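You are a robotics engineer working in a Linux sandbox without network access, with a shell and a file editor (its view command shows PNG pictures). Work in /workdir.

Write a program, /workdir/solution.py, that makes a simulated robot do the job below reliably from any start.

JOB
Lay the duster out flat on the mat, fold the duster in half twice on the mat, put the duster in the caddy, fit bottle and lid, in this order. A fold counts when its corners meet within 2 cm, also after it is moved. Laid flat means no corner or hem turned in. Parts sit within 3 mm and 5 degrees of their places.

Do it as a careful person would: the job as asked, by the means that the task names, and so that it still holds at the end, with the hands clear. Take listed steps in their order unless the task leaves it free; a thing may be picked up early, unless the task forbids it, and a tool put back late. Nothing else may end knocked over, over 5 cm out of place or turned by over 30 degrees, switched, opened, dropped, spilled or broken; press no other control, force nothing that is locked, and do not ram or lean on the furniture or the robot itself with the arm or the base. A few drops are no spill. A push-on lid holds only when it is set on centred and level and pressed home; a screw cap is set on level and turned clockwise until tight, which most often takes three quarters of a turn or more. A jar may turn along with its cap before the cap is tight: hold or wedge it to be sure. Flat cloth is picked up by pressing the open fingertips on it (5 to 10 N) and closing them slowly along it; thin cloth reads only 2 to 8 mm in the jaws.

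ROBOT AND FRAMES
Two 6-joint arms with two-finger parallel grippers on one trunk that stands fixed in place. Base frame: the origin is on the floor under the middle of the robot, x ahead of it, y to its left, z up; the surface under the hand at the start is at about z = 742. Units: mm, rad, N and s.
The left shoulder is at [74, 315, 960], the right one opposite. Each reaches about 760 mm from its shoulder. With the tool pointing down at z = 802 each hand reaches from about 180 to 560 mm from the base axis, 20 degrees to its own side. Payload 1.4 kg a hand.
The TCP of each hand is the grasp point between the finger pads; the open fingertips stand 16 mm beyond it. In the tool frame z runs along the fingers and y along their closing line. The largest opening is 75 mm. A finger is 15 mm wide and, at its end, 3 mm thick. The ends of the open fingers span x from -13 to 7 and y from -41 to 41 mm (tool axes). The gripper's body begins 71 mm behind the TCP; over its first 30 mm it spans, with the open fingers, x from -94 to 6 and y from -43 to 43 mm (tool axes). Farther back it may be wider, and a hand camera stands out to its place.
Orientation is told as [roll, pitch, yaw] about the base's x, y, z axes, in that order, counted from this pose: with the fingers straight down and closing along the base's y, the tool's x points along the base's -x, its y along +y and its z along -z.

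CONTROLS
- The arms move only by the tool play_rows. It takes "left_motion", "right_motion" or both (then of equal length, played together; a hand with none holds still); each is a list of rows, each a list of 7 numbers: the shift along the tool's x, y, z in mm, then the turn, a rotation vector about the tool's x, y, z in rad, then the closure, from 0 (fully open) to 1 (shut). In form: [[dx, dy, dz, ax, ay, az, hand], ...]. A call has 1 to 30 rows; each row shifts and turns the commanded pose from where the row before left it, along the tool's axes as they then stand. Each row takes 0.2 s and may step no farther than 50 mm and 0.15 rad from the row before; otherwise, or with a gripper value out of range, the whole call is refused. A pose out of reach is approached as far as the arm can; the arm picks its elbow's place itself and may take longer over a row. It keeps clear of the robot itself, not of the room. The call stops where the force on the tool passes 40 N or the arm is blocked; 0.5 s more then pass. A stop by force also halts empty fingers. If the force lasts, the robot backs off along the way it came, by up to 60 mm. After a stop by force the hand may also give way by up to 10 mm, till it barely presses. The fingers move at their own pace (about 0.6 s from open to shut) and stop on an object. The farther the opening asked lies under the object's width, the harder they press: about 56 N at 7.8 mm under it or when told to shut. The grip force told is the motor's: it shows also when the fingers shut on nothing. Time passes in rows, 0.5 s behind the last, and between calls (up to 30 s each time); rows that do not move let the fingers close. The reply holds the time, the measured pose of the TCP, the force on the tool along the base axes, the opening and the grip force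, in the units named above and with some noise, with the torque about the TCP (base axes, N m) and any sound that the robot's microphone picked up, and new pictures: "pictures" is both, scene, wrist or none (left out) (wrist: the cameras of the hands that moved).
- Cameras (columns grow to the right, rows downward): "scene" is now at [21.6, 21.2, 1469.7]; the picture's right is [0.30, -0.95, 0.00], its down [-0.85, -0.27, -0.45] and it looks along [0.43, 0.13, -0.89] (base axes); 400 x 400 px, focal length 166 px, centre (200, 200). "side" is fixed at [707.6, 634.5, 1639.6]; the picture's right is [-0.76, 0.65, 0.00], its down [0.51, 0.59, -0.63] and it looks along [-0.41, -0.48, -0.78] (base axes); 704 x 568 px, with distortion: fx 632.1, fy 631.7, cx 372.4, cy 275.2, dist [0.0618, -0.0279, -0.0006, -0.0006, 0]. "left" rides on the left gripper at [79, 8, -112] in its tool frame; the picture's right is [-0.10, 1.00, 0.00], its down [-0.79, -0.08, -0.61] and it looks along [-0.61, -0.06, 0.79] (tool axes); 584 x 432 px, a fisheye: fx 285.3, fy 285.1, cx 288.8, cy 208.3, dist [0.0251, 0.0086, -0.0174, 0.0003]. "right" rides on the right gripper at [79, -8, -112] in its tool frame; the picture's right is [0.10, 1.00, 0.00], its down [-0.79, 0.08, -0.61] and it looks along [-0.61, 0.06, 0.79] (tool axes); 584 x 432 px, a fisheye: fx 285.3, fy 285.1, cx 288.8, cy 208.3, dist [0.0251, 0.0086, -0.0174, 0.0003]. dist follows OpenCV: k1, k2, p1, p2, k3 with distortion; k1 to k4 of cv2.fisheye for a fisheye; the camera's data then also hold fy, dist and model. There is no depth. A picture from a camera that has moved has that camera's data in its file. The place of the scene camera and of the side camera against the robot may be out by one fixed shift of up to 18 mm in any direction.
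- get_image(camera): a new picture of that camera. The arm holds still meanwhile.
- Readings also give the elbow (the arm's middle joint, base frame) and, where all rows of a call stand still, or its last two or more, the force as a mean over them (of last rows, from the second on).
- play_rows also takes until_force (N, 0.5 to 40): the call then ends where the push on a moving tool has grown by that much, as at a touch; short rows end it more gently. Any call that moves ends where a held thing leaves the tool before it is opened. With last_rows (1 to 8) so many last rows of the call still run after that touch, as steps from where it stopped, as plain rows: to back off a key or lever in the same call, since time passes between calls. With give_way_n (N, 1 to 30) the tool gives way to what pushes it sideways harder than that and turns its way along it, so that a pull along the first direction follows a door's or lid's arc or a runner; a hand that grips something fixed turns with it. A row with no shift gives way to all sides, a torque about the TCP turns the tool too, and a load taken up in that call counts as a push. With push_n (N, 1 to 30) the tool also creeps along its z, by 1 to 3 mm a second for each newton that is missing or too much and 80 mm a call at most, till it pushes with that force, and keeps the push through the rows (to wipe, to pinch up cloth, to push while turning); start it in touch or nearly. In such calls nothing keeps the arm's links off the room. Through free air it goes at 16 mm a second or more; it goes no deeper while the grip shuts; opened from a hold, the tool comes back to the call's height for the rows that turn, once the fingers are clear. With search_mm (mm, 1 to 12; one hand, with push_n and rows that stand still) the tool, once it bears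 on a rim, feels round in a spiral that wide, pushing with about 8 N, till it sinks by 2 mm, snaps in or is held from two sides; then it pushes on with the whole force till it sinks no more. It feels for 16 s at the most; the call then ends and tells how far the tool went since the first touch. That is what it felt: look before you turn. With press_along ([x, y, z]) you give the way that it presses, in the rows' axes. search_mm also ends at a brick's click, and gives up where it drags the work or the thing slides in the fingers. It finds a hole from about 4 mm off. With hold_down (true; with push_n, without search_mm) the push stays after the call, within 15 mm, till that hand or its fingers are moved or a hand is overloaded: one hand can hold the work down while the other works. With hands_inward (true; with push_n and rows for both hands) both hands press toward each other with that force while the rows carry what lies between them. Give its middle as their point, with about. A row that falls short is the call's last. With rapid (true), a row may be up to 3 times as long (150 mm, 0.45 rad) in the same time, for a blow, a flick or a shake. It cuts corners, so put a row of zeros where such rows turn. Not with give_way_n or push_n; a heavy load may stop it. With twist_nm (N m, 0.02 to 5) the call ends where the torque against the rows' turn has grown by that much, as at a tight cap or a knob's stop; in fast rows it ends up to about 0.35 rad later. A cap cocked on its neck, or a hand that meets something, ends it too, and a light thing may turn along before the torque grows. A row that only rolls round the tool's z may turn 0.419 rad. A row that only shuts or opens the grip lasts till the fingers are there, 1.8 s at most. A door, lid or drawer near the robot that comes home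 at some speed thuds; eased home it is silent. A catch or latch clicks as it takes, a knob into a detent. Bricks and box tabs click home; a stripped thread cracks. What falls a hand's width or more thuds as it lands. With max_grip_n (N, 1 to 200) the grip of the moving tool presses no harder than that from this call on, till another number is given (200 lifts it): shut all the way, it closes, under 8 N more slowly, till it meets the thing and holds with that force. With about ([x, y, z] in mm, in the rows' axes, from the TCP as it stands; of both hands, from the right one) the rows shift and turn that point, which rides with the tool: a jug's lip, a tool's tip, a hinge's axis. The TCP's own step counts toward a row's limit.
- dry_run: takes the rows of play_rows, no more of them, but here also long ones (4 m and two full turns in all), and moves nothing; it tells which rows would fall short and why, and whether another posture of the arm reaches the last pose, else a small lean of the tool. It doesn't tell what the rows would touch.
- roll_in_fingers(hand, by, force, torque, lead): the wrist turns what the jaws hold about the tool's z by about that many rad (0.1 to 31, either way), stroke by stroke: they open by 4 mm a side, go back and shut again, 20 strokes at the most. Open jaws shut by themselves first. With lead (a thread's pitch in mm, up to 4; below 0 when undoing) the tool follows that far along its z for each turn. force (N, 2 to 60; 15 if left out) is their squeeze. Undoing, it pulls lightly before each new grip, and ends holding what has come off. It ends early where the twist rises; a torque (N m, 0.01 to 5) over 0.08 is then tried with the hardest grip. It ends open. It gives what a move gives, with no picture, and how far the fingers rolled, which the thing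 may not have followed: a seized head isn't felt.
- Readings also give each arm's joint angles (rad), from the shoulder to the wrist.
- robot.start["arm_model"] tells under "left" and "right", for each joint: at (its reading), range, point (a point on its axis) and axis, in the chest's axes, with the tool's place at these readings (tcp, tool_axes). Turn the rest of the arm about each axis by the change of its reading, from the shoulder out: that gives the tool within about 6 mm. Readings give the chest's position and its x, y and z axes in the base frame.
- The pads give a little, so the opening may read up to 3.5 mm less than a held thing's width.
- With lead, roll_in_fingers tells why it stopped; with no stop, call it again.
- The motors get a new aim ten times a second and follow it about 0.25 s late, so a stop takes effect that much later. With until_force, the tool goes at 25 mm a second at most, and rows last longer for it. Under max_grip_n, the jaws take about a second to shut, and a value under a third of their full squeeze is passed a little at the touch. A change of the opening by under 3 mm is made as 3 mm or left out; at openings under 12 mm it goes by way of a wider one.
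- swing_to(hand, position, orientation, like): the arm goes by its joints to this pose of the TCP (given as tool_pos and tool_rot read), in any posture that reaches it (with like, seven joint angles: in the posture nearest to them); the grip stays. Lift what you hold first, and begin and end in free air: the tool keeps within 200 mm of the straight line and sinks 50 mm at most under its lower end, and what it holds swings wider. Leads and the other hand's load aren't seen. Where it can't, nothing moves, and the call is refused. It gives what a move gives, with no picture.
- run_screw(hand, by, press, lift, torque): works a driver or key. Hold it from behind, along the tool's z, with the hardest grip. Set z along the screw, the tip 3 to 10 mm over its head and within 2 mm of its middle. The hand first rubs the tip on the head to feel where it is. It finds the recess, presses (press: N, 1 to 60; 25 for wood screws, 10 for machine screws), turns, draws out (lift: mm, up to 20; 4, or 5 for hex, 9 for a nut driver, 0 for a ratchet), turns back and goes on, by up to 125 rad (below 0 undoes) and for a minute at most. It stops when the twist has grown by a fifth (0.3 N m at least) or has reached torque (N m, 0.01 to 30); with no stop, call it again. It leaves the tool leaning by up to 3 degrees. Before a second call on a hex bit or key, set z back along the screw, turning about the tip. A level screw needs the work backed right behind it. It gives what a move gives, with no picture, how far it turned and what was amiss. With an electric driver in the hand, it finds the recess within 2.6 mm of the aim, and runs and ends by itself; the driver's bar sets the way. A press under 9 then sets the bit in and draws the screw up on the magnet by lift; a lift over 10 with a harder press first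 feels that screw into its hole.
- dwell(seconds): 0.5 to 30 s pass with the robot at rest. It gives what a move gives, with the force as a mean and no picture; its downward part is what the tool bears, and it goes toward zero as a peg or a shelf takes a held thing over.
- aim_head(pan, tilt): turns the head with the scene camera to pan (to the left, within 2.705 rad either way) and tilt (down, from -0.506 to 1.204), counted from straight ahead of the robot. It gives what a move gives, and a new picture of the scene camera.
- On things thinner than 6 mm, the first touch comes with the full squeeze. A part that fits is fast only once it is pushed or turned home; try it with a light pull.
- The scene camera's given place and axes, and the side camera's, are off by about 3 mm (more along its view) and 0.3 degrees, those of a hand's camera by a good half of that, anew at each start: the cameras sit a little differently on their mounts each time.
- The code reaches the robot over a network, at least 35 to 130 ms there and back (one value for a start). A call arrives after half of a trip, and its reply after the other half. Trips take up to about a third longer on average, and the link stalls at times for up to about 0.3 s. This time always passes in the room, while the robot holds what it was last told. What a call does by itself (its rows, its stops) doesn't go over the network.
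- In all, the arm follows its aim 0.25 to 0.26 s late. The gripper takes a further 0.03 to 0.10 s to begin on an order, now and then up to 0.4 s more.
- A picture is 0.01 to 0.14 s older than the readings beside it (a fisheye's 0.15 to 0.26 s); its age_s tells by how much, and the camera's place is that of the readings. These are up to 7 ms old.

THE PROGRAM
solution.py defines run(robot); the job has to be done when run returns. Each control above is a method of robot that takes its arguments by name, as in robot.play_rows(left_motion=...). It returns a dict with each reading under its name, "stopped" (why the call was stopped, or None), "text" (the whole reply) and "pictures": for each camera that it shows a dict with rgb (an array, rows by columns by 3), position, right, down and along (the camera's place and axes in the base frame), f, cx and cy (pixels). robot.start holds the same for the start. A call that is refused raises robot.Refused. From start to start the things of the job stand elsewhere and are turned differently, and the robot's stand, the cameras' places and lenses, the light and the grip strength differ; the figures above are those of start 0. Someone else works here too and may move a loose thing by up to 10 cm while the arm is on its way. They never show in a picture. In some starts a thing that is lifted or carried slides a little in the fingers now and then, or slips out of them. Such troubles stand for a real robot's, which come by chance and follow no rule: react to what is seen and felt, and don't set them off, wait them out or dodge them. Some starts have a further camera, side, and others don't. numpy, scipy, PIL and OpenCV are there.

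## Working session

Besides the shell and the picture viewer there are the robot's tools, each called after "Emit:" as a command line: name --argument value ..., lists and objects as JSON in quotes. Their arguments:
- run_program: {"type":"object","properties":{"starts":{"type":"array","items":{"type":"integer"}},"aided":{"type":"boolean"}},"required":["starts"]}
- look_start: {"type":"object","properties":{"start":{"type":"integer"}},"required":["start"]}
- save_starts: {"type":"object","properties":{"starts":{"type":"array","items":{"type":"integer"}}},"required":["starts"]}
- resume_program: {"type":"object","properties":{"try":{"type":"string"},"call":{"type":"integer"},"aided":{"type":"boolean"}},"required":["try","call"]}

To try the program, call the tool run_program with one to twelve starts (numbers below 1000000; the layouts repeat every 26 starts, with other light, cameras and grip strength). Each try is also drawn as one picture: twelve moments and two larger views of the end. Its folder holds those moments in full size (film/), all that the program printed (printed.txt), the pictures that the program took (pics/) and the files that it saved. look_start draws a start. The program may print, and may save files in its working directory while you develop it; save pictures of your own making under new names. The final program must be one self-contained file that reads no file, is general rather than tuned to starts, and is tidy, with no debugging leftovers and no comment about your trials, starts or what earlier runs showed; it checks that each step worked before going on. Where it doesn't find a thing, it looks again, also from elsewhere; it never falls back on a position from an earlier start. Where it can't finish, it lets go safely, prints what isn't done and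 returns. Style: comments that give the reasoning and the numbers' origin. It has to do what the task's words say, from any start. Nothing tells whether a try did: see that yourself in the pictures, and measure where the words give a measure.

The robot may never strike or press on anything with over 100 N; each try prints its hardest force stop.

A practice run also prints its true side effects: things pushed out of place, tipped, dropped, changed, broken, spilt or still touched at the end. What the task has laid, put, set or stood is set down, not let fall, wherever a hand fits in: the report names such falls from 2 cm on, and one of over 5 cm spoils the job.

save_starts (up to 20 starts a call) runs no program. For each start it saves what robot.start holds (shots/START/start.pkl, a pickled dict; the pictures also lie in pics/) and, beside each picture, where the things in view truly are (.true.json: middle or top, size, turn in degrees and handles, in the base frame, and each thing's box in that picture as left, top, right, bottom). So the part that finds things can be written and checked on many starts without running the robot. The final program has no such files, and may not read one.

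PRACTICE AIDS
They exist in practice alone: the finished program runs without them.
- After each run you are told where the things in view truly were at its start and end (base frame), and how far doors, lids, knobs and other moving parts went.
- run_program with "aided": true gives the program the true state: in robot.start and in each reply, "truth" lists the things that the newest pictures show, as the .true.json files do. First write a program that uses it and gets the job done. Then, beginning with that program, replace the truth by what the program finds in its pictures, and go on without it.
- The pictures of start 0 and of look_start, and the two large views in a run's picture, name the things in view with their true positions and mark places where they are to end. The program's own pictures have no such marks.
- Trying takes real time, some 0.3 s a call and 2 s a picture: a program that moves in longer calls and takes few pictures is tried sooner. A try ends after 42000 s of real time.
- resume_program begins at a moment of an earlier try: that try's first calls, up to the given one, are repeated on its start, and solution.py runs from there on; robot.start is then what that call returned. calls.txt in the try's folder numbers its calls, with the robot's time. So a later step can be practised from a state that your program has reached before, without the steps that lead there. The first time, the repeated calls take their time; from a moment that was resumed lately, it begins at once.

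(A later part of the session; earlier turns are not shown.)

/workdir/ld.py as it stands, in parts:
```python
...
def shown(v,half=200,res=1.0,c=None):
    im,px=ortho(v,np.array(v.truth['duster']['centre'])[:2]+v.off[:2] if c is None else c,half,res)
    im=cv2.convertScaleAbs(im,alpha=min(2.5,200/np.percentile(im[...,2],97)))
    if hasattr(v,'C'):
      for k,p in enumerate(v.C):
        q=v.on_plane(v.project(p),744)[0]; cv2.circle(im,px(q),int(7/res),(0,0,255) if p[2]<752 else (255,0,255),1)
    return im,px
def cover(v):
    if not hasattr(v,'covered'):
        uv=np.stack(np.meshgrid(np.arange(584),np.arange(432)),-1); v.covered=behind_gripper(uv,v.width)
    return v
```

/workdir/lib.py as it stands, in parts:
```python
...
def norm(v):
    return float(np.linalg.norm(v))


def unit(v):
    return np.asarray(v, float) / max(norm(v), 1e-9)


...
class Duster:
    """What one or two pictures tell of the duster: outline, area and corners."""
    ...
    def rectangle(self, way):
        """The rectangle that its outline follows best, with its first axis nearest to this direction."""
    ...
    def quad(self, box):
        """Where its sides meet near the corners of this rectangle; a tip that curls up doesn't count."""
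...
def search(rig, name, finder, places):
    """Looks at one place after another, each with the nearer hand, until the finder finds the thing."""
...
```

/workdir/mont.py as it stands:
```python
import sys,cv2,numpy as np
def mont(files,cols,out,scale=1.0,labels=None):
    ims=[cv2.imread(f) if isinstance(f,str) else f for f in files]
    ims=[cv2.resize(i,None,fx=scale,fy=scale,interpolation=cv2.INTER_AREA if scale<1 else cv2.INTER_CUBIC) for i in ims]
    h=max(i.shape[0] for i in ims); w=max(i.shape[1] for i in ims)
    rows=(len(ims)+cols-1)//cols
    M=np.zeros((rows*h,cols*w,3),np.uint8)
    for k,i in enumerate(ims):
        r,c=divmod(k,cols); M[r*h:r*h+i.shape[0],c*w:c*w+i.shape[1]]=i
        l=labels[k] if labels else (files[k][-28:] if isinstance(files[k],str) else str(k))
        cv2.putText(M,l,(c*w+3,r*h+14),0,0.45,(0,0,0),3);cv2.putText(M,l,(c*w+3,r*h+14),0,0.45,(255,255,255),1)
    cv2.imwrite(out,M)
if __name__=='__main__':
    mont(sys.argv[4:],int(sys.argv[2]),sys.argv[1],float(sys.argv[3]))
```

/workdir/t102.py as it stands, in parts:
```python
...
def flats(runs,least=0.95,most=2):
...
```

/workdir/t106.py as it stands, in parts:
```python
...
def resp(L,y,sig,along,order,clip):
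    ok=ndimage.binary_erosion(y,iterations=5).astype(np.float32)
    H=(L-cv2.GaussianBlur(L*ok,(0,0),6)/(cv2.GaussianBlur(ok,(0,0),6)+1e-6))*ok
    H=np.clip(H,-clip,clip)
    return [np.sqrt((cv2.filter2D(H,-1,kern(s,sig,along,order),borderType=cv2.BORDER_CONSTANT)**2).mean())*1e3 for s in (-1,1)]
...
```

```bash
cd /workdir; cat src/dev.py; cat t102.py
```

```text
# ---- development only ----
import pickle, os, time
DEV = dict(views=[], truth=None, t=0, calls=0, log=[], rig=None)
def say(*a):
    s = ' '.join(np.array2string(np.asarray(x), precision=1, suppress_small=True) if isinstance(x, np.ndarray) else ('%.2f' % x if isinstance(x, float) else str(x)) for x in a)
    with open('dev.txt', 'a') as f: f.write('[%d %.0fs] %s\n' % (DEV['calls'], DEV['t'], s))
class TimeUp(BaseException): pass
class Spy:
    def __init__(s, robot): s.r = robot; s.start = robot.start; s.Refused = robot.Refused; DEV['truth'] = robot.start.get('truth')
    def __getattr__(s, n):
        f = getattr(s.r, n)
        def g(**k):
            if DEV['t'] > DEV.get('limit', 1e9): raise TimeUp()
            r = f(**k); DEV['calls'] += 1; DEV['t'] = r.get('t', DEV['t'])
            if r.get('truth'):
                old = {t['name'] + ('T' if 'top' in t else ''): t for t in DEV['truth'] or []}
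                old.update({t['name'] + ('T' if 'top' in t else ''): t for t in r['truth']}); DEV['truth'] = list(old.values())
            if r.get('stopped'): say('STOPPED', r['stopped'], '|', r.get('text','')[:0])
            if 'sound' in r.get('text', '') or 'heard' in r.get('text', ''): say('SOUND', [l for l in r['text'].split('\n') if 'sound' in l or 'heard' in l])
            return r
        return g
def truth(name, top=False):
    for t in DEV['truth'] or []:
        if t['name'] == name and ('top' in t) == top: return t
def keep(view, label=''):
    d = {k: (np.packbits(v) if k == 'covered' else v) for k, v in view.__dict__.items() if k not in ('smooth', 'share', 'rgb')}
    os.makedirs('views', exist_ok=True); n = len(DEV['views']); DEV['views'].append(0)
    cv2.imwrite('views/%03d.png' % n, view.rgb[:, :, ::-1])
    pickle.dump((d, label, DEV['truth'], DEV['calls'], DEV['rig'] and DEV['rig'].mat and DEV['rig'].mat.__dict__), open('views/%03d.pkl' % n, 'wb'))
    du = truth('duster')
    say('view', n, label, getattr(view, 'hand', ''), getattr(view, 'support', ''), *([view.surprise * [1, 1, 1, 57, 57, 57]] if hasattr(view, 'surprise') else []), *([np.array(du['own_corners']).astype(int).tolist(), du['lies_open']] if du else []))
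    return view
_look = Rig.look
def _look2(self, hand, *a, **k):
    DEV['rig'] = self
    import sys
    v=_look(self, hand, *a, **k); v.hand=hand; v.width=self.arms[hand].width
    return keep(v, sys._getframe(1).f_code.co_name.replace('<listcomp>','look_at'))
Rig.look = _look2
def side_view(rig, label='side'):
    if 'side' in rig.robot.start['pictures'] or DEV.get('side'): return keep(View(rig.robot.get_image(camera='side')['pictures']['side']), label)
def _flat(o):
    if isinstance(o, Spy): return None
    if type(o).__name__ in globals() and hasattr(o, '__dict__'): return ('__obj__', type(o).__name__, _flat(o.__dict__))
    if isinstance(o, dict): return {k: _flat(v) for k, v in o.items()}
    if isinstance(o, (list, tuple)): return type(o)(_flat(v) for v in o)
    return o
def _unflat(o):
    if isinstance(o, tuple) and len(o) == 3 and isinstance(o[0], str) and o[0] == '__obj__':
        x = object.__new__(globals()[o[1]]); x.__dict__.update(_unflat(o[2])); return x
    if isinstance(o, dict): return {k: _unflat(v) for k, v in o.items()}
    if isinstance(o, (list, tuple)): return type(o)(_unflat(v) for v in o)
    return o
def save_state(obj, name):
    pickle.dump((_flat(obj), DEV['truth']), open('state_%s.pkl' % name, 'wb')); say('STATE', name)
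def load_state(path, robot):
    obj, DEV['truth'] = pickle.load(open(path, 'rb')); obj = _unflat(obj); getattr(obj, 'rig', obj).robot = robot; getattr(obj, 'rig', obj).chance = np.random.default_rng(0); return obj
try: DEV['var']=int(os.getcwd().split('start')[-1].split('_')[0])
except Exception: DEV['var']=0
def offset(rig):
    return at(rig.mat.centre-np.array(truth('mat',True)['top'][:2]),0)
def own(rig):
    return np.array(truth('duster')['own_corners'])+offset(rig)
def dev_pinch(rig,grips,shifts):
    for h,g in grips.items():
        c=g.spot or Spot(g.stance.tips,None); d=np.linalg.norm(own(rig)[:,:2]-c.tip[:2]-shifts[h][:2],axis=1) if truth('duster') else np.zeros(1)
        say('PINCH',h,type(c).__name__,c.tip,'q',float(getattr(c,'quality',0)),'angle',float(getattr(c,'angle',0)),'own',int(d.argmin()),float(d.min()),'bite',g.bite,'draw',g.draw,'cost',float(g.cost),'yaw',int(np.degrees(wrap(g.stance.yaw))),'pitch',g.stance.pitch,'shift',shifts[h],'err',rig.arms[h].tips()-g.stance.tips-shifts[h],'F',rig.arms[h].force)
def dev_look(rig,hands,label):
    if not DEV.get('looks',1): return
    for h in hands:
        v=View(rig.robot.get_image(camera=h)['pictures'][h]); a=rig.arms[h]; a.calibration.correct(v,a.read,a.q,a.lag(),None); v.hand=h; v.width=a.width
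        keep(v,label); say('  tips',h,a.tips(),'w',a.width)
    if label in ('hang','draped','carried','inside','tent','shaken','unshaken') and not side_view(rig,label+'_side'):
        keep(View(rig.robot.get_image(camera='scene')['pictures']['scene']),label+'_scene')
def gaps(rig):
    c=own(rig); return np.array([np.linalg.norm(c[i]-c[j]) for i,j in ((0,1),(1,2),(2,3),(3,0),(0,2),(1,3))])
def dev_fold(rig,duster,box,stray):
    if 'plan' in DEV and box.half.max()<110 and rig.mat.outside(box.centre)<0: dev_at(DEV['plan'],'after',[])
    say('FOLD size',2*box.half,'at',box.centre,'yaw',box.yaw,'stray',float(stray.min()),float(stray.max()),'spread',duster.spread,*(['gaps',gaps(rig),'top',truth('duster')['top_z'],'open',truth('duster')['lies_open']] if truth('duster') else []))
def dev_part(rig,hand,part):
    rig.look(hand,learn=False); dev_parts(rig)
def dev_parts(rig):
    if truth('caddy'):
        c=Square(truth('caddy',True)['top'],np.radians(truth('caddy',True)['yaw']+90),0)
        say('  TRUE', *[x for n in ('polish bottle','caddy lid') for x in (n,c.local(truth(n)['centre']),truth(n)['foot_top_z'],truth(n)['yaw'],truth(n)['tilt'])],'caddy',truth('caddy')['centre'],truth('caddy')['yaw'])
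def dev_round(rig,duster):
    n=DEV['round']=DEV.get('round',-1)+1
    du=truth('duster')
    say('ROUND',n,'spread',duster.spread,*(['true',du['lies_open'],'top',du['top_z'],'gaps',gaps(rig)] if du else []),'unseen',duster.unseen,[round(float(c.quality),2) for c in duster.corners[:4]])

def dev_at(p,label,hands,*more):
    rig=p.rig; dev_look(rig,hands,'near')
    if label in ('lifted','top','laid') and DEV.get('looks',1): side_view(rig,label+'_side')
    if not truth('duster'): return
    loc=lambda c: np.c_[(c[...,:2]-p.origin)@p.way,(c[...,:2]-p.origin)@p.across,c[...,2]-MAT_Z].round().astype(int).tolist()
    if label=='before': DEV['ids']=np.argsort(own(rig)[:,:2]@p.way); DEV['plan']=p
    ids=DEV['ids']; a,b=rig.arms[p.first],rig.arms[p.second]
    say('AT',label,'moving',ids[:2].tolist(),loc(own(rig)[ids[:2]]),'static',loc(own(rig)[ids[2:]]),'A',loc(a.tips()[None]),'B',loc(b.tips()[None]),'w',a.width,b.width,'F',(a.force.round().tolist(),b.force.round().tolist()) if label in('top','laid') else '',*[loc(m[None]) if isinstance(m,np.ndarray) and m.shape==(3,) else m for m in more])
def dev_packet(rig,box,label,hands):
    dev_look(rig,hands,'near')
    if DEV.get('looks',1) and label!='carried': side_view(rig,label+'_side') or hands or dev_look(rig,['right'],'near')
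    if truth('duster'):
        c=own(rig); tips=rig.arms['right'].tips()
        if label=='before': DEV['order']=np.argsort(c[:,2]); DEV['hand']=np.sign(cross2(box.axes[0],c.mean(0)[:2]-box.centre))
        u=box.axes[0] if label in ('before','held','after') else along(heading(tips-c.mean(0))+DEV['hand']*0.55)
        d=c[DEV['order']]-c[DEV['order'][0]]
        say('PK',label,'(short,inward,z)',np.c_[d[:,:2]@u,-DEV['hand']*d[:,:2]@left_of(u),d[:,2]].round().astype(int).tolist()[1:],'at',c.mean(0),'max',gaps(rig).max(),'head',heading(u),'tips',tips,'w',rig.arms['right'].width)

DEV['V']={}
def dev_pk(rig, label, hands, u):
    dev_look(rig, hands, 'near')
    if DEV.get('looks',1): side_view(rig, label + '_side')
    if not truth('duster'): return
    c = own(rig)
    if label == 'before': DEV['order'] = np.argsort(c[:, 2])
    d = c[DEV['order']] - c[DEV['order'][0]]
    say('PK', label, '(along,left,z)', np.c_[d[:, :2] @ u, d[:, :2] @ left_of(u), d[:, 2]].round().astype(int).tolist()[1:], 'at', at(rig.caddy.local(c.mean(0)), c[:, 2].mean()), 'max', gaps(rig).max(), 'open', truth('duster')['lies_open'], 'top', truth('duster')['top_z'], 'tips', rig.arms['right'].tips(), 'w', rig.arms['right'].width)
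import sys,re,glob
from ld import *
def flats(runs,least=0.95,most=2):
    for run in runs:
      for d in sorted(glob.glob(f'runs/{run}_start*')):
        s=d.split('start')[1]; last=[]
        for l in open(d+'/dev.txt'):
            m=re.search(r'\] view (\d+) (\S+)',l)
            if m: last=(last+[(int(m[1]),m[2])])[-2:]
            m=re.search(r'ROUND \d+ spread (\S+)',l)
            if m and least<=float(m[1])<=most:
                vs=[load(run,s,i) for i,_ in last]
                for v in vs: v.name='%s_%s %d'%(run,s,last[0][0]); v.spread=float(m[1])
                yield vs
def own_frame(v,n=300):
    C=v.C; a=np.linspace(0,1,n)[:,None,None]; b=np.linspace(0,1,n)[None,:,None]
    G=(1-a)*(1-b)*C[0]+a*(1-b)*C[1]+a*b*C[2]+(1-a)*b*C[3]; G[...,2]=745
    uv=v.project(G.reshape(-1,3)).reshape(n,n,2).astype(np.float32)
    im=cv2.remap(v.rgb.astype(np.float32),uv[...,0],uv[...,1],cv2.INTER_CUBIC)
    y=(np.minimum(im[...,0],im[...,1])-im[...,2])/(im.sum(2)+20)>0.11
    return np.log(np.maximum(im[...,:2].sum(2),0)+10),y
if __name__=='__main__':
    ims=[];labs=[]
    for vs in flats(sys.argv[1].split(','),0.985):
        v=vs[0]; L,y=own_frame(v)
        w=cv2.GaussianBlur(y.astype(np.float32),(0,0),30); bg=cv2.GaussianBlur(L*y,(0,0),30)/(w+1e-6)
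        g=np.clip(128+(cv2.GaussianBlur(L,(0,0),1.5)-bg)*2200,0,255).astype(np.uint8); g=cv2.cvtColor(g,cv2.COLOR_GRAY2BGR); g[~y]=(90,40,20)
        ims.append(g); labs.append(v.name)
    print(len(ims)); mont(ims[:20],5,'v/a.png',1.0,labs[:20])
```

```bash
cd /workdir; cat > t107.py <<'EOF'
from t106 import *
rows=[]
for d in D:
    E=np.mean([resp(L,y,3,25,2,.04) for L,y,_ in d[4]],0)
    rows.append((d[0],d[1],d[2],d[3],E[0],E[1]))
import itertools,re
for k,g in itertools.groupby(rows,key=lambda r:str(r[0]).split('/')[0] if '/' in str(r[0]) else str(r[0]).rsplit(':',1)[0]):
    print(k,' '.join('%.2f:p%d:%.1f/%.1f'%(r[1],r[2],r[4],r[5]) for r in g))
EOF
python3 t107.py | head -70
```

```text
047_62 30 0.94:p0:4.0/1.5
047_62 32 0.96:p0:3.4/1.5
047_62 36 0.90:p0:4.3/1.5
047_62 38 0.98:p0:4.2/1.6
047_63 32 0.95:p1:1.9/1.6
047_63 34 0.96:p1:1.8/1.6
047_63 38 0.90:p1:2.0/1.8
047_63 40 0.95:p1:2.1/1.8
047_63 42 0.97:p1:1.8/1.6
047_64 15 0.90:p0:2.6/1.4
047_64 17 0.97:p0:2.8/1.5
047_64 19 1.00:p0:2.4/1.6
047_64 32 0.90:p0:2.0/1.5
047_64 34 0.99:p0:1.9/1.6
047_64 36 1.00:p0:1.9/1.6
047_64 68 0.88:p1:1.7/1.7
047_64 70 0.89:p1:1.8/1.9
047_64 76 0.91:p1:1.8/1.9
047_64 78 0.92:p1:1.8/1.8
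047_64 84 0.88:p1:1.7/1.5
047_64 86 0.91:p1:1.6/1.9
047_65 26 0.88:p1:2.2/4.0
047_65 28 0.94:p1:2.1/4.1
047_65 30 0.97:p1:2.0/2.1
047_65 32 0.98:p1:1.9/1.7
047_65 43 0.88:p1:1.8/2.1
047_65 45 0.96:p1:1.7/1.6
047_65 47 0.98:p1:1.8/1.6
047_65 75 0.88:p0:4.2/1.3
047_65 77 0.94:p0:4.2/1.4
047_66 14 0.93:p1:1.8/1.6
047_66 16 0.96:p1:1.8/1.6
047_66 18 0.99:p1:1.9/1.7
047_66 78 0.89:p1:1.9/2.2
047_66 80 0.95:p1:2.2/2.2
047_66 82 0.97:p1:1.9/1.6
047_66 84 0.97:p1:1.9/1.6
047_67 16 0.93:p0:2.6/1.3
047_67 18 0.95:p0:2.4/1.4
047_67 20 0.98:p0:2.4/1.5
047_67 33 0.92:p0:2.1/1.5
047_67 35 0.96:p0:2.1/1.4
047_67 41 0.94:p0:1.9/1.4
047_67 43 0.96:p0:2.7/1.4
047_67 51 0.94:p0:2.3/1.3
047_67 53 0.95:p0:3.6/1.4
047_67 57 0.88:p0:2.8/1.3
047_67 59 0.93:p0:3.2/1.3
047_67 61 0.96:p0:3.2/1.3
047_67 66 0.88:p0:3.0/1.4
047_67 68 0.95:p0:2.2/1.4
047_67 70 0.96:p0:2.2/1.4
047_67 74 0.91:p0:2.9/1.4
047_67 76 0.92:p0:2.8/1.3
047_67 78 0.97:p0:2.5/1.3
047_68 20 0.88:p1:2.0/1.7
047_68 22 0.91:p1:2.0/1.6
047_68 24 0.98:p1:1.7/1.6
047_68 26 0.99:p1:1.8/1.7
047_68 63 0.88:p0:4.8/1.4
047_68 65 0.95:p0:3.5/1.5
047_68 67 0.98:p0:2.7/1.6
047_69 28 0.92:p0:2.3/1.5
047_69 30 0.97:p0:2.3/1.7
047_69 32 1.00:p0:2.2/1.7
047_69 63 0.90:p0:3.2/1.5
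047_69 65 0.91:p0:3.5/1.6
047_69 67 0.92:p0:4.7/1.5
047_69 69 0.97:p0:3.1/1.7
047_69 73 0.94:p0:3.5/1.5Exception ignored on flushing sys.stdout:
BrokenPipeError: [Errno 32] Broken pipe
```

```bash
cd /workdir; cat > t107.py <<'EOF'
from t106 import *
rows=[]
for d in D:
    E=np.mean([resp(L,y,3,25,2,.04) for L,y,_ in d[4]],0)
    rows.append((d[0],d[1],d[2],d[3],E[0],E[1]))
p=np.array([r[2] for r in rows]);sp=np.array([r[1] for r in rows]);R=np.array([r[4]/r[5] for r in rows])
for lo,hi in ((.88,.93),(.93,.975),(.975,2)):
    m=(sp>=lo)&(sp<hi)
    print(lo,hi,'n0',(m&(p==0)).sum(),'n1',(m&(p==1)).sum(),*['%.2f: hit %.2f fa %.2f'%(t,(R[m&(p==0)]>t).mean(),(R[m&(p==1)]>t).mean()) for t in (1.15,1.2,1.25,1.3,1.35,1.4,1.5)],sep=' | ')
print('missed',[(r[0],round(r[1],2),round(r[4],1),round(r[5],1)) for r in rows if r[2]==0 and r[4]/r[5]<1.25])
print('false',[(r[0],round(r[1],2),round(r[4],1),round(r[5],1)) for r in rows if r[2]==1 and r[4]/r[5]>1.25])
EOF
python3 t107.py
```

```text
0.88 | 0.93 | n0 | 44 | n1 | 38 | 1.15: hit 0.98 fa 0.26 | 1.20: hit 0.98 fa 0.13 | 1.25: hit 0.95 fa 0.08 | 1.30: hit 0.95 fa 0.03 | 1.35: hit 0.93 fa 0.00 | 1.40: hit 0.93 fa 0.00 | 1.50: hit 0.89 fa 0.00
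0.93 | 0.975 | n0 | 70 | n1 | 76 | 1.15: hit 0.94 fa 0.32 | 1.20: hit 0.93 fa 0.18 | 1.25: hit 0.93 fa 0.11 | 1.30: hit 0.91 fa 0.01 | 1.35: hit 0.90 fa 0.00 | 1.40: hit 0.86 fa 0.00 | 1.50: hit 0.80 fa 0.00
0.975 | 2 | n0 | 57 | n1 | 56 | 1.15: hit 0.95 fa 0.29 | 1.20: hit 0.89 fa 0.11 | 1.25: hit 0.88 fa 0.00 | 1.30: hit 0.86 fa 0.00 | 1.35: hit 0.81 fa 0.00 | 1.40: hit 0.74 fa 0.00 | 1.50: hit 0.60 fa 0.00
missed [('047_64 34', 0.99, np.float32(1.9), np.float32(1.6)), ('047_64 36', 1.0, np.float32(1.9), np.float32(1.6)), ('050_77 17', 0.91, np.float32(2.2), np.float32(1.8)), ('050_77 25', 0.97, np.float32(1.8), np.float32(1.6)), ('050_77 27', 0.99, np.float32(1.9), np.float32(1.8)), ('050_77 35', 0.99, np.float32(2.0), np.float32(1.7)), ('050_77 37', 1.0, np.float32(2.0), np.float32(1.7)), ('050_78 18', 0.89, np.float32(1.7), np.float32(1.6)), ('050_78 20', 0.95, np.float32(1.8), np.float32(1.7)), ('050_78 22', 0.96, np.float32(1.8), np.float32(1.8)), ('050_78 24', 0.96, np.float32(1.8), np.float32(1.7)), ('050_78 28', 0.99, np.float32(1.8), np.float32(1.7)), ('050_78 69', 0.99, np.float32(2.1), np.float32(1.7)), ('053_104 26', 0.94, np.float32(1.9), np.float32(1.6))]
false [('047_66 82', 0.97, np.float32(1.9), np.float32(1.6)), ('050_76 50', 0.95, np.float32(2.4), np.float32(1.8)), ('050_76 54', 0.94, np.float32(2.3), np.float32(1.7)), ('050_76 58', 0.95, np.float32(2.3), np.float32(1.8)), ('050_76 62', 0.97, np.float32(2.3), np.float32(1.8)), ('050_79 78', 0.92, np.float32(2.1), np.float32(1.7)), ('050_79 80', 0.95, np.float32(2.1), np.float32(1.6)), ('050_79 86', 0.97, np.float32(2.0), np.float32(1.5)), ('050_80 18', 0.89, np.float32(1.9), np.float32(1.4)), ('050_84 80', 0.88, np.float32(2.0), np.float32(1.6)), ('052_87 51', 0.95, np.float32(2.0), np.float32(1.6))]
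```

```bash
cd /workdir; sed -n '/^class Stance/,/^def poses_of/p' src/p01_geometry.py; sed -n '/^class Square/,/^class [A-Z]/p' src/p01_geometry.py | head -50; sed -n '/^def body_gap/,/^def /p' src/p01_geometry.py; cat ed.py; grep -h -A1 "STOPPED\|SHORT" runs/053_*/dev.txt | cut -c1-260 | head -24
```

```text
class Stance:
    """Where the middle of the fingertips is (x = -3, z = 16 in the tool) and how the hand faces."""

    def __init__(self, tips, yaw, pitch=0.0, roll=0.0):
        self.tips, self.yaw, self.pitch, self.roll = np.array(tips, float), float(yaw), float(pitch), float(roll)

    def moved(self, shift):
        return Stance(self.tips + shift, self.yaw, self.pitch, self.roll)

    def raised_to(self, z):
        return self.moved((z - self.tips[2]) * UP)

    def swung(self, way):
        """The fingers swung further toward this level direction, by its length in rad."""
        ahead = along(self.yaw)
        return Stance(self.tips, self.yaw, self.pitch + way @ ahead, self.roll + way @ left_of(ahead))

    def pointing(self):
        return facing(self.yaw, self.pitch, self.roll)[:, 2]

    def leant(self, hand, lean):
        rot = turn(at(lean * along(bearing(hand, self.tips) - np.pi / 2), 0)) @ facing(self.yaw, self.pitch, self.roll)
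        return self.tips - rot @ (-3, 0, TIP), rot

    def lean(self, hand):
        """How far the hand must swing away from its shoulder to get there; None if it cannot."""
        for high in np.arange(0, 1.75, 0.1):
            if reaches(hand, *self.leant(hand, high)):
                low = max(high - 0.1, 0)
                for _ in range(5 if high else 0):
                    middle = (low + high) / 2
                    low, high = (low, middle) if reaches(hand, *self.leant(hand, middle)) else (middle, high)
                return high
        return None

    def eased(self, hand):
        """Turned back about the fingers where the last joint would pass its end stop."""
        stance = self
        for _ in range(3):
            p, rot = stance.leant(hand, 0)
            last = inverse(hand, p, rot)[0][5]
            if abs(last) <= 1.954:
                break
            rot = rot @ turn(SIDE[hand] * (last - np.clip(last, -1.95, 1.95)) * UP)
            stance = stance_of(self.tips - rot @ (-3, 0, TIP), rot)
        return stance

    def pose(self, hand):
        """The tool's pose; for a place that is too far, or too near the robot, at the nearest one that will do."""
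        stance = self.eased(hand)
        for _ in range(20):
            pose = stance.leant(hand, 0)
            if inverse(hand, *pose)[1] < SPARE:
                pose = stance.leant(hand, stance.lean(hand) or 0)
            if not reaches(hand, *pose):
                pose = within_range(hand, *pose)
            lacking = -body_gap(hand, inverse(hand, *pose)[0]) if stance.tips[0] < 380 else 0
            if lacking <= 0:
                break
            stance = stance.moved((lacking + 1, 0, 0))
        return pose


def within_range(hand, p, rot):
    """The nearest pose that the joints allow. The fingertips' place goes first: 1 mm of it counts as 3 degrees."""
    low, high = np.maximum(JOINT_MIN + MARGIN, (-3, -3, 0.72, -3, -3, -3)), JOINT_MAX - MARGIN    # that elbow leaves SPARE
    q, tips = np.clip(inverse(hand, p, rot)[0], low, high), p + rot @ (-3, 0, TIP)
    for _ in range(8):
        place, tool, points, axes = forward(hand, q)
        place = place + tool @ (-3, 0, TIP)
        error, slope = np.r_[tips - place, 20 * turn_vector(rot @ tool.T)], np.vstack([np.cross(axes, place - points).T, 20 * axes.T])
        step = lsq_linear(slope, error, (np.maximum(low - q, -0.25), np.minimum(high - q, 0.25)), method="bvls").x
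        q = q + step
        if norm(step) < 0.003:
            break
    return forward(hand, q)[:2]


def backed(pose, distance):
    return pose[0] - distance * pose[1][:, 2], pose[1]


def stance_of(p, rot):
    yaw, back, roll = Rotation.from_matrix(rot @ FINGERS_DOWN).as_euler("ZYX")
    return Stance(p + rot @ (-3, 0, TIP), yaw, -back, roll)


def poses_of(stances):
def body_gap(hand, q):
    """How clear an arm keeps of its own shoulder and of the beam that carries it.

    The robot cuts a move short of these; the sizes are fitted to where dry_run says so."""
    p, rot = forward(hand, q)[:2]
    shape = np.vstack([np.c_[p + FINGER_BALLS[:, :3] @ rot.T, FINGER_BALLS[:, 3]], balls(hand, q)])
    beam = np.hypot(np.maximum(shape[:, 0] - 175, 0), np.maximum(shape[:, 2] - 870, 0)) - shape[:, 3]
    return min(beam[:-1].min(), gap(shape[:len(FINGER_BALLS) + len(HAND_BALLS)], shape[-2:]) - 22)


def bearing(hand, p):
def sub(path, old, new, n=1):
    s=open(path).read(); assert s.count(old)>=1,(path,old); assert n==0 or s.count(old)==n,(path,old,s.count(old)); open(path,'w').write(s.replace(old,new))
def between(path,a,b,new):
    s=open(path).read(); i=s.index(a); j=s.index(b,i) if b else len(s); open(path,'w').write(s[:i]+new+s[j:])
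import glob
P={int(f[5:7]):f for f in glob.glob('src/p[0-9]*.py')}
[227 503s] SHORT ["row 6 (row 6: the arm would meet the robot's body; short by 19.0 mm and 0.07 rad)"] gap 15.64 [[0.948, 0.763, 1.72, 0.281, 1.571, 1.216], [0.298, 1.278, 0.66, 1.076, 1.694, 1.185]]
[228 504s] SHORT ["row 1 (row 1: the arm would meet the robot's body; short by 37.0 mm and 0.122 rad)"] gap 17.21 [[0.948, 0.763, 1.72, 0.281, 1.571, 1.216], [0.289, 1.285, 0.651, 1.044, 1.686, 1.166]]
[228 504s] FAILED row 1 (row 1: the arm would meet the robot's body; short by 37.0 mm and 0.122 rad)
[229 505s] SHORT ["row 1 (row 1: the arm would meet the robot's body; short by 31.0 mm and 0.017 rad)"] gap 20.96 [[0.949, 0.764, 1.717, 0.285, 1.572, 1.216], [0.29, 1.245, 0.727, 1.004, 1.688, 1.17]]
[229 505s] FAILED retreat row 1 (row 1: the arm would meet the robot's body; short by 31.0 mm and 0.017 rad)
[230 506s] SHORT ["row 1 (row 1: the arm would meet the robot's body; short by 31.0 mm and 0.017 rad)"] gap 32.01 [[0.949, 0.764, 1.717, 0.285, 1.572, 1.216], [0.295, 1.173, 0.761, 1.029, 1.693, 1.186]]
[230 506s] FAILED retreat row 1 (row 1: the arm would meet the robot's body; short by 31.0 mm and 0.017 rad)
[231 507s] SHORT ["row 1 (row 1: the arm would meet the robot's body; short by 28.0 mm and 0.017 rad)"] gap 41.16 [[0.949, 0.764, 1.717, 0.285, 1.572, 1.216], [0.309, 1.11, 0.778, 1.089, 1.696, 1.204]]
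[231 507s] FAILED retreat row 1 (row 1: the arm would meet the robot's body; short by 28.0 mm and 0.017 rad)
[232 507s] SHORT ["row 1 (row 1: the arm would meet the robot's body; short by 31.0 mm and 0.017 rad)"] gap 53.07 [[0.949, 0.763, 1.717, 0.285, 1.572, 1.216], [0.324, 1.047, 0.774, 1.169, 1.701, 1.223]]
[232 507s] FAILED retreat row 1 (row 1: the arm would meet the robot's body; short by 31.0 mm and 0.017 rad)
--
[108 235s] STOPPED stopped in row 8 (right hand): the force on the tool passed its limit at 40 N (the readings are from after the stop); the commanded pose is now the measured one | 
[108 235s] SHORT [] gap 24.69 [[0.594, 1.239, 0.821, 0.379, 1.506, -0.065], [0.65, 0.573, 2.054, 0.519, 1.523, 1.173]]
[108 235s] FAILED stopped in row 8 (right hand): the force on the tool passed its limit at 40 N (the readings are from after the stop); the commanded pose is now the measured one
--
[198 414s] SHORT ["row 8 (row 8: the arm would meet the robot's body; short by 23.0 mm and 0.07 rad)"] gap 5.96 [[0.931, 0.737, 1.731, 0.365, 1.579, 1.131], [0.34, 1.318, 0.588, 1.065, 1.603, 1.195]]
[198 414s] FAILED row 8 (row 8: the arm would meet the robot's body; short by 23.0 mm and 0.07 rad)
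--
[53 117s] SHORT ["row 1 (row 1: the arm can't take that pose from this posture; short by 0.0 mm and 0.07 rad)"] gap 56.11 [[0.237, 1.119, 1.045, 0.94, 1.293, 1.409], [0.379, 0.941, 1.305, 0.591, 1.347, -0.686]]
[57 127s] INSTEP left [12.9 -4.  23. ]
--
[177 376s] SHORT ["row 7 (row 7: the arm would meet the robot's body; short by 9.0 mm and 0.017 rad)"] gap 15.09 [[0.991, 0.871, 1.486, 0.429, 1.562, 1.252], [0.163, 1.273, 0.712, 0.72, 1.193, -0.345]]
[178 377s] SHORT ["row 1 (row 1: the arm would meet the robot's body; short by 40.0 mm and 0.122 rad)"] gap 15.07 [[0.992, 0.872, 1.484, 0.433, 1.562, 1.252], [0.153, 1.303, 0.66, 0.751, 1.168, -0.348]]
```

```bash
cd /workdir; cat > g3.py <<'EOF'
# states at >=0.95 that led to an L round or to folding
import re,glob,sys
for run in sys.argv[1:]:
  for d in sorted(glob.glob(f'runs/{run}_start*'),key=lambda d:int(d.split('start')[1])):
    cur=None;flat='';ni=0
    for l in open(d+'/dev.txt'):
        m=re.search(r'ROUND \d+ spread (\S+) true (\S+) top (\S+) gaps (\[.*?\])',l)
        if m: cur=m;flat='';continue
        if 'flat?' in l: flat=l.split('flat?')[1].strip()
        if 'IRON' in l and cur and 'cost inf' not in l: cur=None;ni+=1
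        if cur and ('] pair' in l or 'SKEW' in l):
            if float(cur[1])>=.945: print(d[5:8],d.split('start')[1],'L   ' if 'pair' in l else 'FOLD','irons',ni,cur[1],cur[2],cur[3],re.sub(r'\.\d?','',cur[4]),re.sub(r'(\d)\.\d?(?=[ \]])',r'\1',flat))
            cur=None;ni=0
EOF
python3 g3.py 052 053 | tr -s ' '
```

```text
052 86 FOLD irons 5 1.00 1.00 749.00 [293 290 295 299 422 411] flaw [1 4 2 0] cut [2 4 4 2] out -7.10 yaw -0.18
052 87 FOLD irons 5 0.98 0.98 752.00 [287 291 289 295 411 411] flaw [6 2 6 2] cut [4 4 4 3] out -13.45 yaw 0.10
052 88 L irons 5 0.97 0.98 770.00 [282 281 283 281 411 384] flaw [ 1 3 11 5] cut [15 15 13 13] out -38.27 yaw 0.07
052 88 L irons 6 0.96 0.98 756.00 [294 264 287 295 391 413] flaw [19 2 4 4] cut [6 4 0 6] out -15.55 yaw 0.01
052 89 FOLD irons 2 0.99 1.00 749.00 [295 298 297 291 421 414] flaw [1 4 2 1] cut [1 2 2 1] out -15.28 yaw -0.07
052 90 FOLD irons 4 0.99 1.00 761.00 [287 295 288 286 410 407] flaw [3 1 1 1] cut [ 4 4 11 11] out -6.81 yaw 0.03
052 91 FOLD irons 2 1.00 1.00 751.00 [295 291 294 296 414 417] flaw [2 1 1 2] cut [3 3 2 3] out -34.79 yaw 0.02
052 92 FOLD irons 5 0.99 1.00 753.00 [297 295 293 293 418 415] flaw [2 2 2 2] cut [3 4 4 3] out -32.60 yaw -0.14
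052 93 FOLD irons 3 0.98 0.99 755.00 [292 294 291 287 411 412] flaw [1 2 6 2] cut [3 3 7 7] out -28.21 yaw -0.11
052 94 FOLD irons 3 0.99 1.00 752.00 [293 293 294 291 419 410] flaw [2 1 3 4] cut [4 4 3 2] out -28.05 yaw -0.06
052 95 FOLD irons 3 1.00 1.00 748.00 [296 294 294 299 418 417] flaw [2 3 2 1 ] cut [1 3 3 1] out -18.43 yaw 0.01
052 96 FOLD irons 3 0.99 1.00 749.00 [293 297 295 291 413 419] flaw [2 1 2 5] cut [3 3 2 1] out -14.85 yaw -0.18
052 96 FOLD irons 4 0.98 0.98 751.00 [286 291 294 288 416 404] flaw [4 6 2 5] cut [7 7 1 1] out -8.79 yaw -0.05
052 97 FOLD irons 2 0.99 1.00 755.00 [287 283 294 298 417 404] flaw [3 3 1 1] cut [ 2 11 11 2] out -14.53 yaw 0.02
053 98 FOLD irons 6 0.99 0.99 753.00 [295 291 294 292 418 410] flaw [3 5 2 3] cut [4 4 4 4] out -19.21 yaw 0.01
053 99 L irons 5 0.99 1.00 749.00 [293 295 292 291 412 417] flaw [3 1 6 3] cut [3 7 7 1] out 5.62 yaw -0.09
053 99 FOLD irons 3 0.98 0.99 750.00 [294 293 289 294 412 415] flaw [1 1 5 3] cut [2 4 4 2] out -31.31 yaw -0.04
053 101 L irons 4 0.97 0.97 755.00 [292 293 281 295 409 413] flaw [ 3 3 16 1] cut [2 2 3 3] out -13.98 yaw 0.12
053 101 FOLD irons 5 1.00 1.00 749.00 [295 298 294 295 418 418] flaw [1 1 3 1] cut [3 3 2 3] out -19.03 yaw -0.04
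053 102 FOLD irons 3 1.00 1.00 748.00 [294 298 293 296 421 414] flaw [1 2 1 1] cut [2 2 1 1] out -14.92 yaw -0.23
053 103 FOLD irons 4 0.99 0.99 753.00 [292 291 284 280 411 400] flaw [3 2 3 0] cut [ 4 10 10 4] out -15.87 yaw -0.02
053 104 FOLD irons 4 0.99 1.00 751.00 [296 295 291 292 420 410] flaw [2 0 3 6] cut [2 2 2 2] out -21.80 yaw -0.02
053 105 FOLD irons 4 0.99 1.00 754.00 [293 296 278 280 417 394 ] flaw [2 1 1 2] cut [12 2 5 12] out -18.97 yaw 0.11
053 106 L irons 6 0.99 0.99 748.00 [276 282 295 296 416 396] flaw [3 2 2 1] cut [13 13 4 4] out -17.97 yaw 0.07
053 106 FOLD irons 3 0.98 0.98 749.00 [276 282 296 298 418 396 ] flaw [4 3 2 1] cut [11 11 3 3] out -16.20 yaw 0.01
053 107 FOLD irons 5 0.98 0.99 753.00 [292 296 289 288 411 413 ] flaw [6 2 1 4 ] cut [1 3 3 3] out -18.28 yaw -0.02
053 108 FOLD irons 4 1.00 1.00 748.00 [296 292 292 297 412 421] flaw [1 1 1 1] cut [3 5 5 3] out -39.05 yaw -0.13
053 109 FOLD irons 3 0.99 0.98 751.00 [289 297 287 293 414 411 ] flaw [5 3 4 2] cut [3 5 5 3] out -10.16 yaw -0.04
```

```bash
cd /workdir; python3 sm.py 053 2>&1 | cut -c1-330; cat ld.py | head -50
```

```text
98 .23 dL+dL+.48 L+.48 dL+.43 dL+.57 L-.83 i.91 i.96 i.96 i.98 i.97 i.99 F[147x299]9/12@648
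99 .22 dL+.55 dL+dL-.86 i.86 L+.88 i.96 xi.99 i1.00 i1.00 i1.00 L-.90 i.95 i.98 i.99 !.86 i.96
100 .20 dL+.41 dL+dL-.72 dL+dL-.79 L+.79 L-.91 i.91 L+.84 i.91 i.92 i.90 L-.80
101 .22 dL+.46 L-.73 L+.75 L-.89 i.95 i.93 i.97 i.97 L-.88 i.97 i.94 i!!!!!.96 i.99 i1.00 F[146x300]5/6@611 F[148x148]16@673
102 .19 dL+.44 dL+dL-.86 i.91 i.99 i1.00 F[147x298]6/10@399 !.51 L+.53 dL+.66 L-.75 L+.88 i.89
103 .22 dL-.47 dL+.57 L-.72 L+.91 i.98 i.98 i.98 i.99 F[146x300]8/19@445 F[147x147]21@503 F[145x150]18@578
104 .20 dL+dL-.70 L+.86 i.88 L-.94 i.95 i.97 i.97 i1.00 F[147x297]3/6@445 F[146x147]23@505 F[145x148]22@580
105 .23 dL-.54 dL-.44 dL-.73 L+.87 i.91 i.95 i.99 xi1.00 F[145x295]13/21@491 F[147x146]26@551 F[143x151]30@626
106 .22 dL+.61 L-.96 i.98 i.98 i!.98 i1.00 i1.00 i.99 L-.88 i.94 i!1.00 i.98 F[148x300]6/7@506 F[148x149]14@571 F[146x152]17@648
107 .21 dL-.36 dL+dL-.83 i.89 i.94 i.97 i.98 i.99 F[147x297]4/12@452 F[151x146]24@516 F[140x153]31@595
108 .25 dL+.44 dL+dL-.84 L+.89 i.91 i.93 i!.96 i1.00 F[148x300]2/7@464 F[149x147]11@526 F[147x151]11@604
109 .21 dL+.47 L-.61 L+.92 i.95 i1.00 i.98 F[146x298]2/4@339 F[149x147]16@400 F[129x152]24@475
import pickle,glob,cv2,numpy as np
from lib import *
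from mont import mont
def load(run,s,i):
    d=glob.glob(f'runs/{run}_start{s}')[0]
    if i<0: i+=len(glob.glob(d+'/views/*.png'))
    im=cv2.imread(f'{d}/views/{i:03d}.png')
    if im is None: return None
    dd,label,tr,calls,mat=pickle.load(open(f'{d}/views/{i:03d}.pkl','rb'))
    v=object.__new__(View); v.__dict__.update(dd); v.rgb=im[:,:,::-1].copy()
    v.smooth=cv2.GaussianBlur(v.rgb.astype(np.float32),(0,0),0.7); v.share=v.smooth/(v.smooth.sum(2,keepdims=True)+20)
    if hasattr(v,'covered'): v.covered=np.unpackbits(v.covered).reshape(v.rgb.shape[:2])>0
    v.label=label; v.mat=Square(mat['centre'],mat['yaw'],mat['half']) if mat else None; v.truth={}
    for t in tr or []: v.truth[t['name']+('T' if 'top' in t else '')]=t
    if 'matT' in v.truth and mat:
        v.off=at(v.mat.centre-np.array(v.truth['matT']['top'][:2]),0); v.C=np.array(v.truth['duster']['own_corners'])+v.off
    return v
def ortho(v,c,half=200,res=1.0,z=744):
    g=np.arange(half,-half,-res); X,Y=np.meshgrid(c[0]+g,c[1]+g,indexing='ij')
    uv=v.project(np.c_[X.ravel(),Y.ravel(),np.full(X.size,z)]).reshape(*X.shape,2).astype(np.float32)
    return cv2.remap(v.rgb[:,:,::-1].copy(),uv[...,0],uv[...,1],cv2.INTER_CUBIC), lambda p:(int(round((c[1]+half-p[1])/res)),int(round((c[0]+half-p[0])/res)))
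def shown(v,half=200,res=1.0,c=None):
    im,px=ortho(v,np.array(v.truth['duster']['centre'])[:2]+v.off[:2] if c is None else c,half,res)
    im=cv2.convertScaleAbs(im,alpha=min(2.5,200/np.percentile(im[...,2],97)))
    if hasattr(v,'C'):
      for k,p in enumerate(v.C):
        q=v.on_plane(v.project(p),744)[0]; cv2.circle(im,px(q),int(7/res),(0,0,255) if p[2]<752 else (255,0,255),1)
    return im,px
def cover(v):
    if not hasattr(v,'covered'):
        uv=np.stack(np.meshgrid(np.arange(584),np.arange(432)),-1); v.covered=behind_gripper(uv,v.width)
    return v
```

```bash
cd /workdir; cat > t108.py <<'EOF'
from t102 import *
ims=[];labs=[]
for vs in flats(['047','050','051','052','053'],0.975):
    v=vs[0]; C=v.C
    try: du=Duster([cover(x) for x in vs],v.mat.centre)
    except Failed: continue
    box=du.rectangle(np.array([1.,0])); Q=du.quad(box)
    for q in Q:
        cut=np.linalg.norm(du.border-q,axis=1).min(); k=np.argmin(np.linalg.norm(C[:,:2]-q,axis=1)); d=norm(C[k,:2]-q)
        if cut>7.5 or d>11:
            w=min(vs,key=lambda x:norm(x.p[:2]-q)); im,_=shown(w,45,0.4,q-18*unit(q-du.centre))
            ims.append(im); labs.append('%s k%d c%d d%d z%d'%(v.name[1:],k,cut,d,C[k,2]-742)); print(labs[-1],end=' | ')
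print(len(ims)); mont(ims[-30:],6,'v/a.png',1.0,labs[-30:])
EOF
python3 t108.py
```

```text
47_67 20 k1 c10 d12 z1 | 47_68 24 k3 c11 d14 z10 | 47_68 67 k1 c12 d17 z11 | 47_70 81 k3 c9 d9 z15 | 50_75 33 k3 c9 d13 z1 | 50_75 35 k3 c6 d11 z1 | 50_75 37 k3 c8 d13 z1 | 50_75 45 k3 c9 d10 z1 | 50_75 51 k3 c7 d7 z1 | 50_75 53 k3 c9 d12 z1 | 50_76 60 k1 c14 d21 z19 | 50_78 61 k3 c7 d13 z18 | 50_78 65 k3 c7 d12 z10 | 50_79 84 k3 c6 d12 z1 | 50_83 40 k3 c8 d8 z1 | 50_83 64 k1 c11 d12 z1 | 50_83 66 k1 c12 d15 z1 | 52_88 28 k1 c14 d21 z1 | 52_88 28 k3 c14 d16 z31 | 52_90 23 k3 c9 d11 z16 | 52_90 25 k3 c11 d11 z19 | 52_91 30 k3 c8 d7 z24 | 52_97 31 k1 c11 d12 z1 | 53_103 27 k3 c11 d15 z11 | 53_103 27 k0 c8 d11 z19 | 53_103 29 k3 c9 d16 z11 | 53_103 31 k3 c8 d15 z11 | 53_103 33 k3 c10 d14 z11 | 53_105 32 k3 c11 d17 z1 | 53_105 34 k3 c12 d18 z1 | 53_106 24 k1 c13 d20 z1 | 53_106 26 k1 c13 d22 z1 | 53_106 28 k1 c13 d22 z1 | 53_106 36 k1 c12 d20 z1 | 53_106 38 k1 c11 d19 z1 | 53_99 31 k2 c8 d6 z1 | 53_99 35 k2 c7 d2 z1 | 37
```

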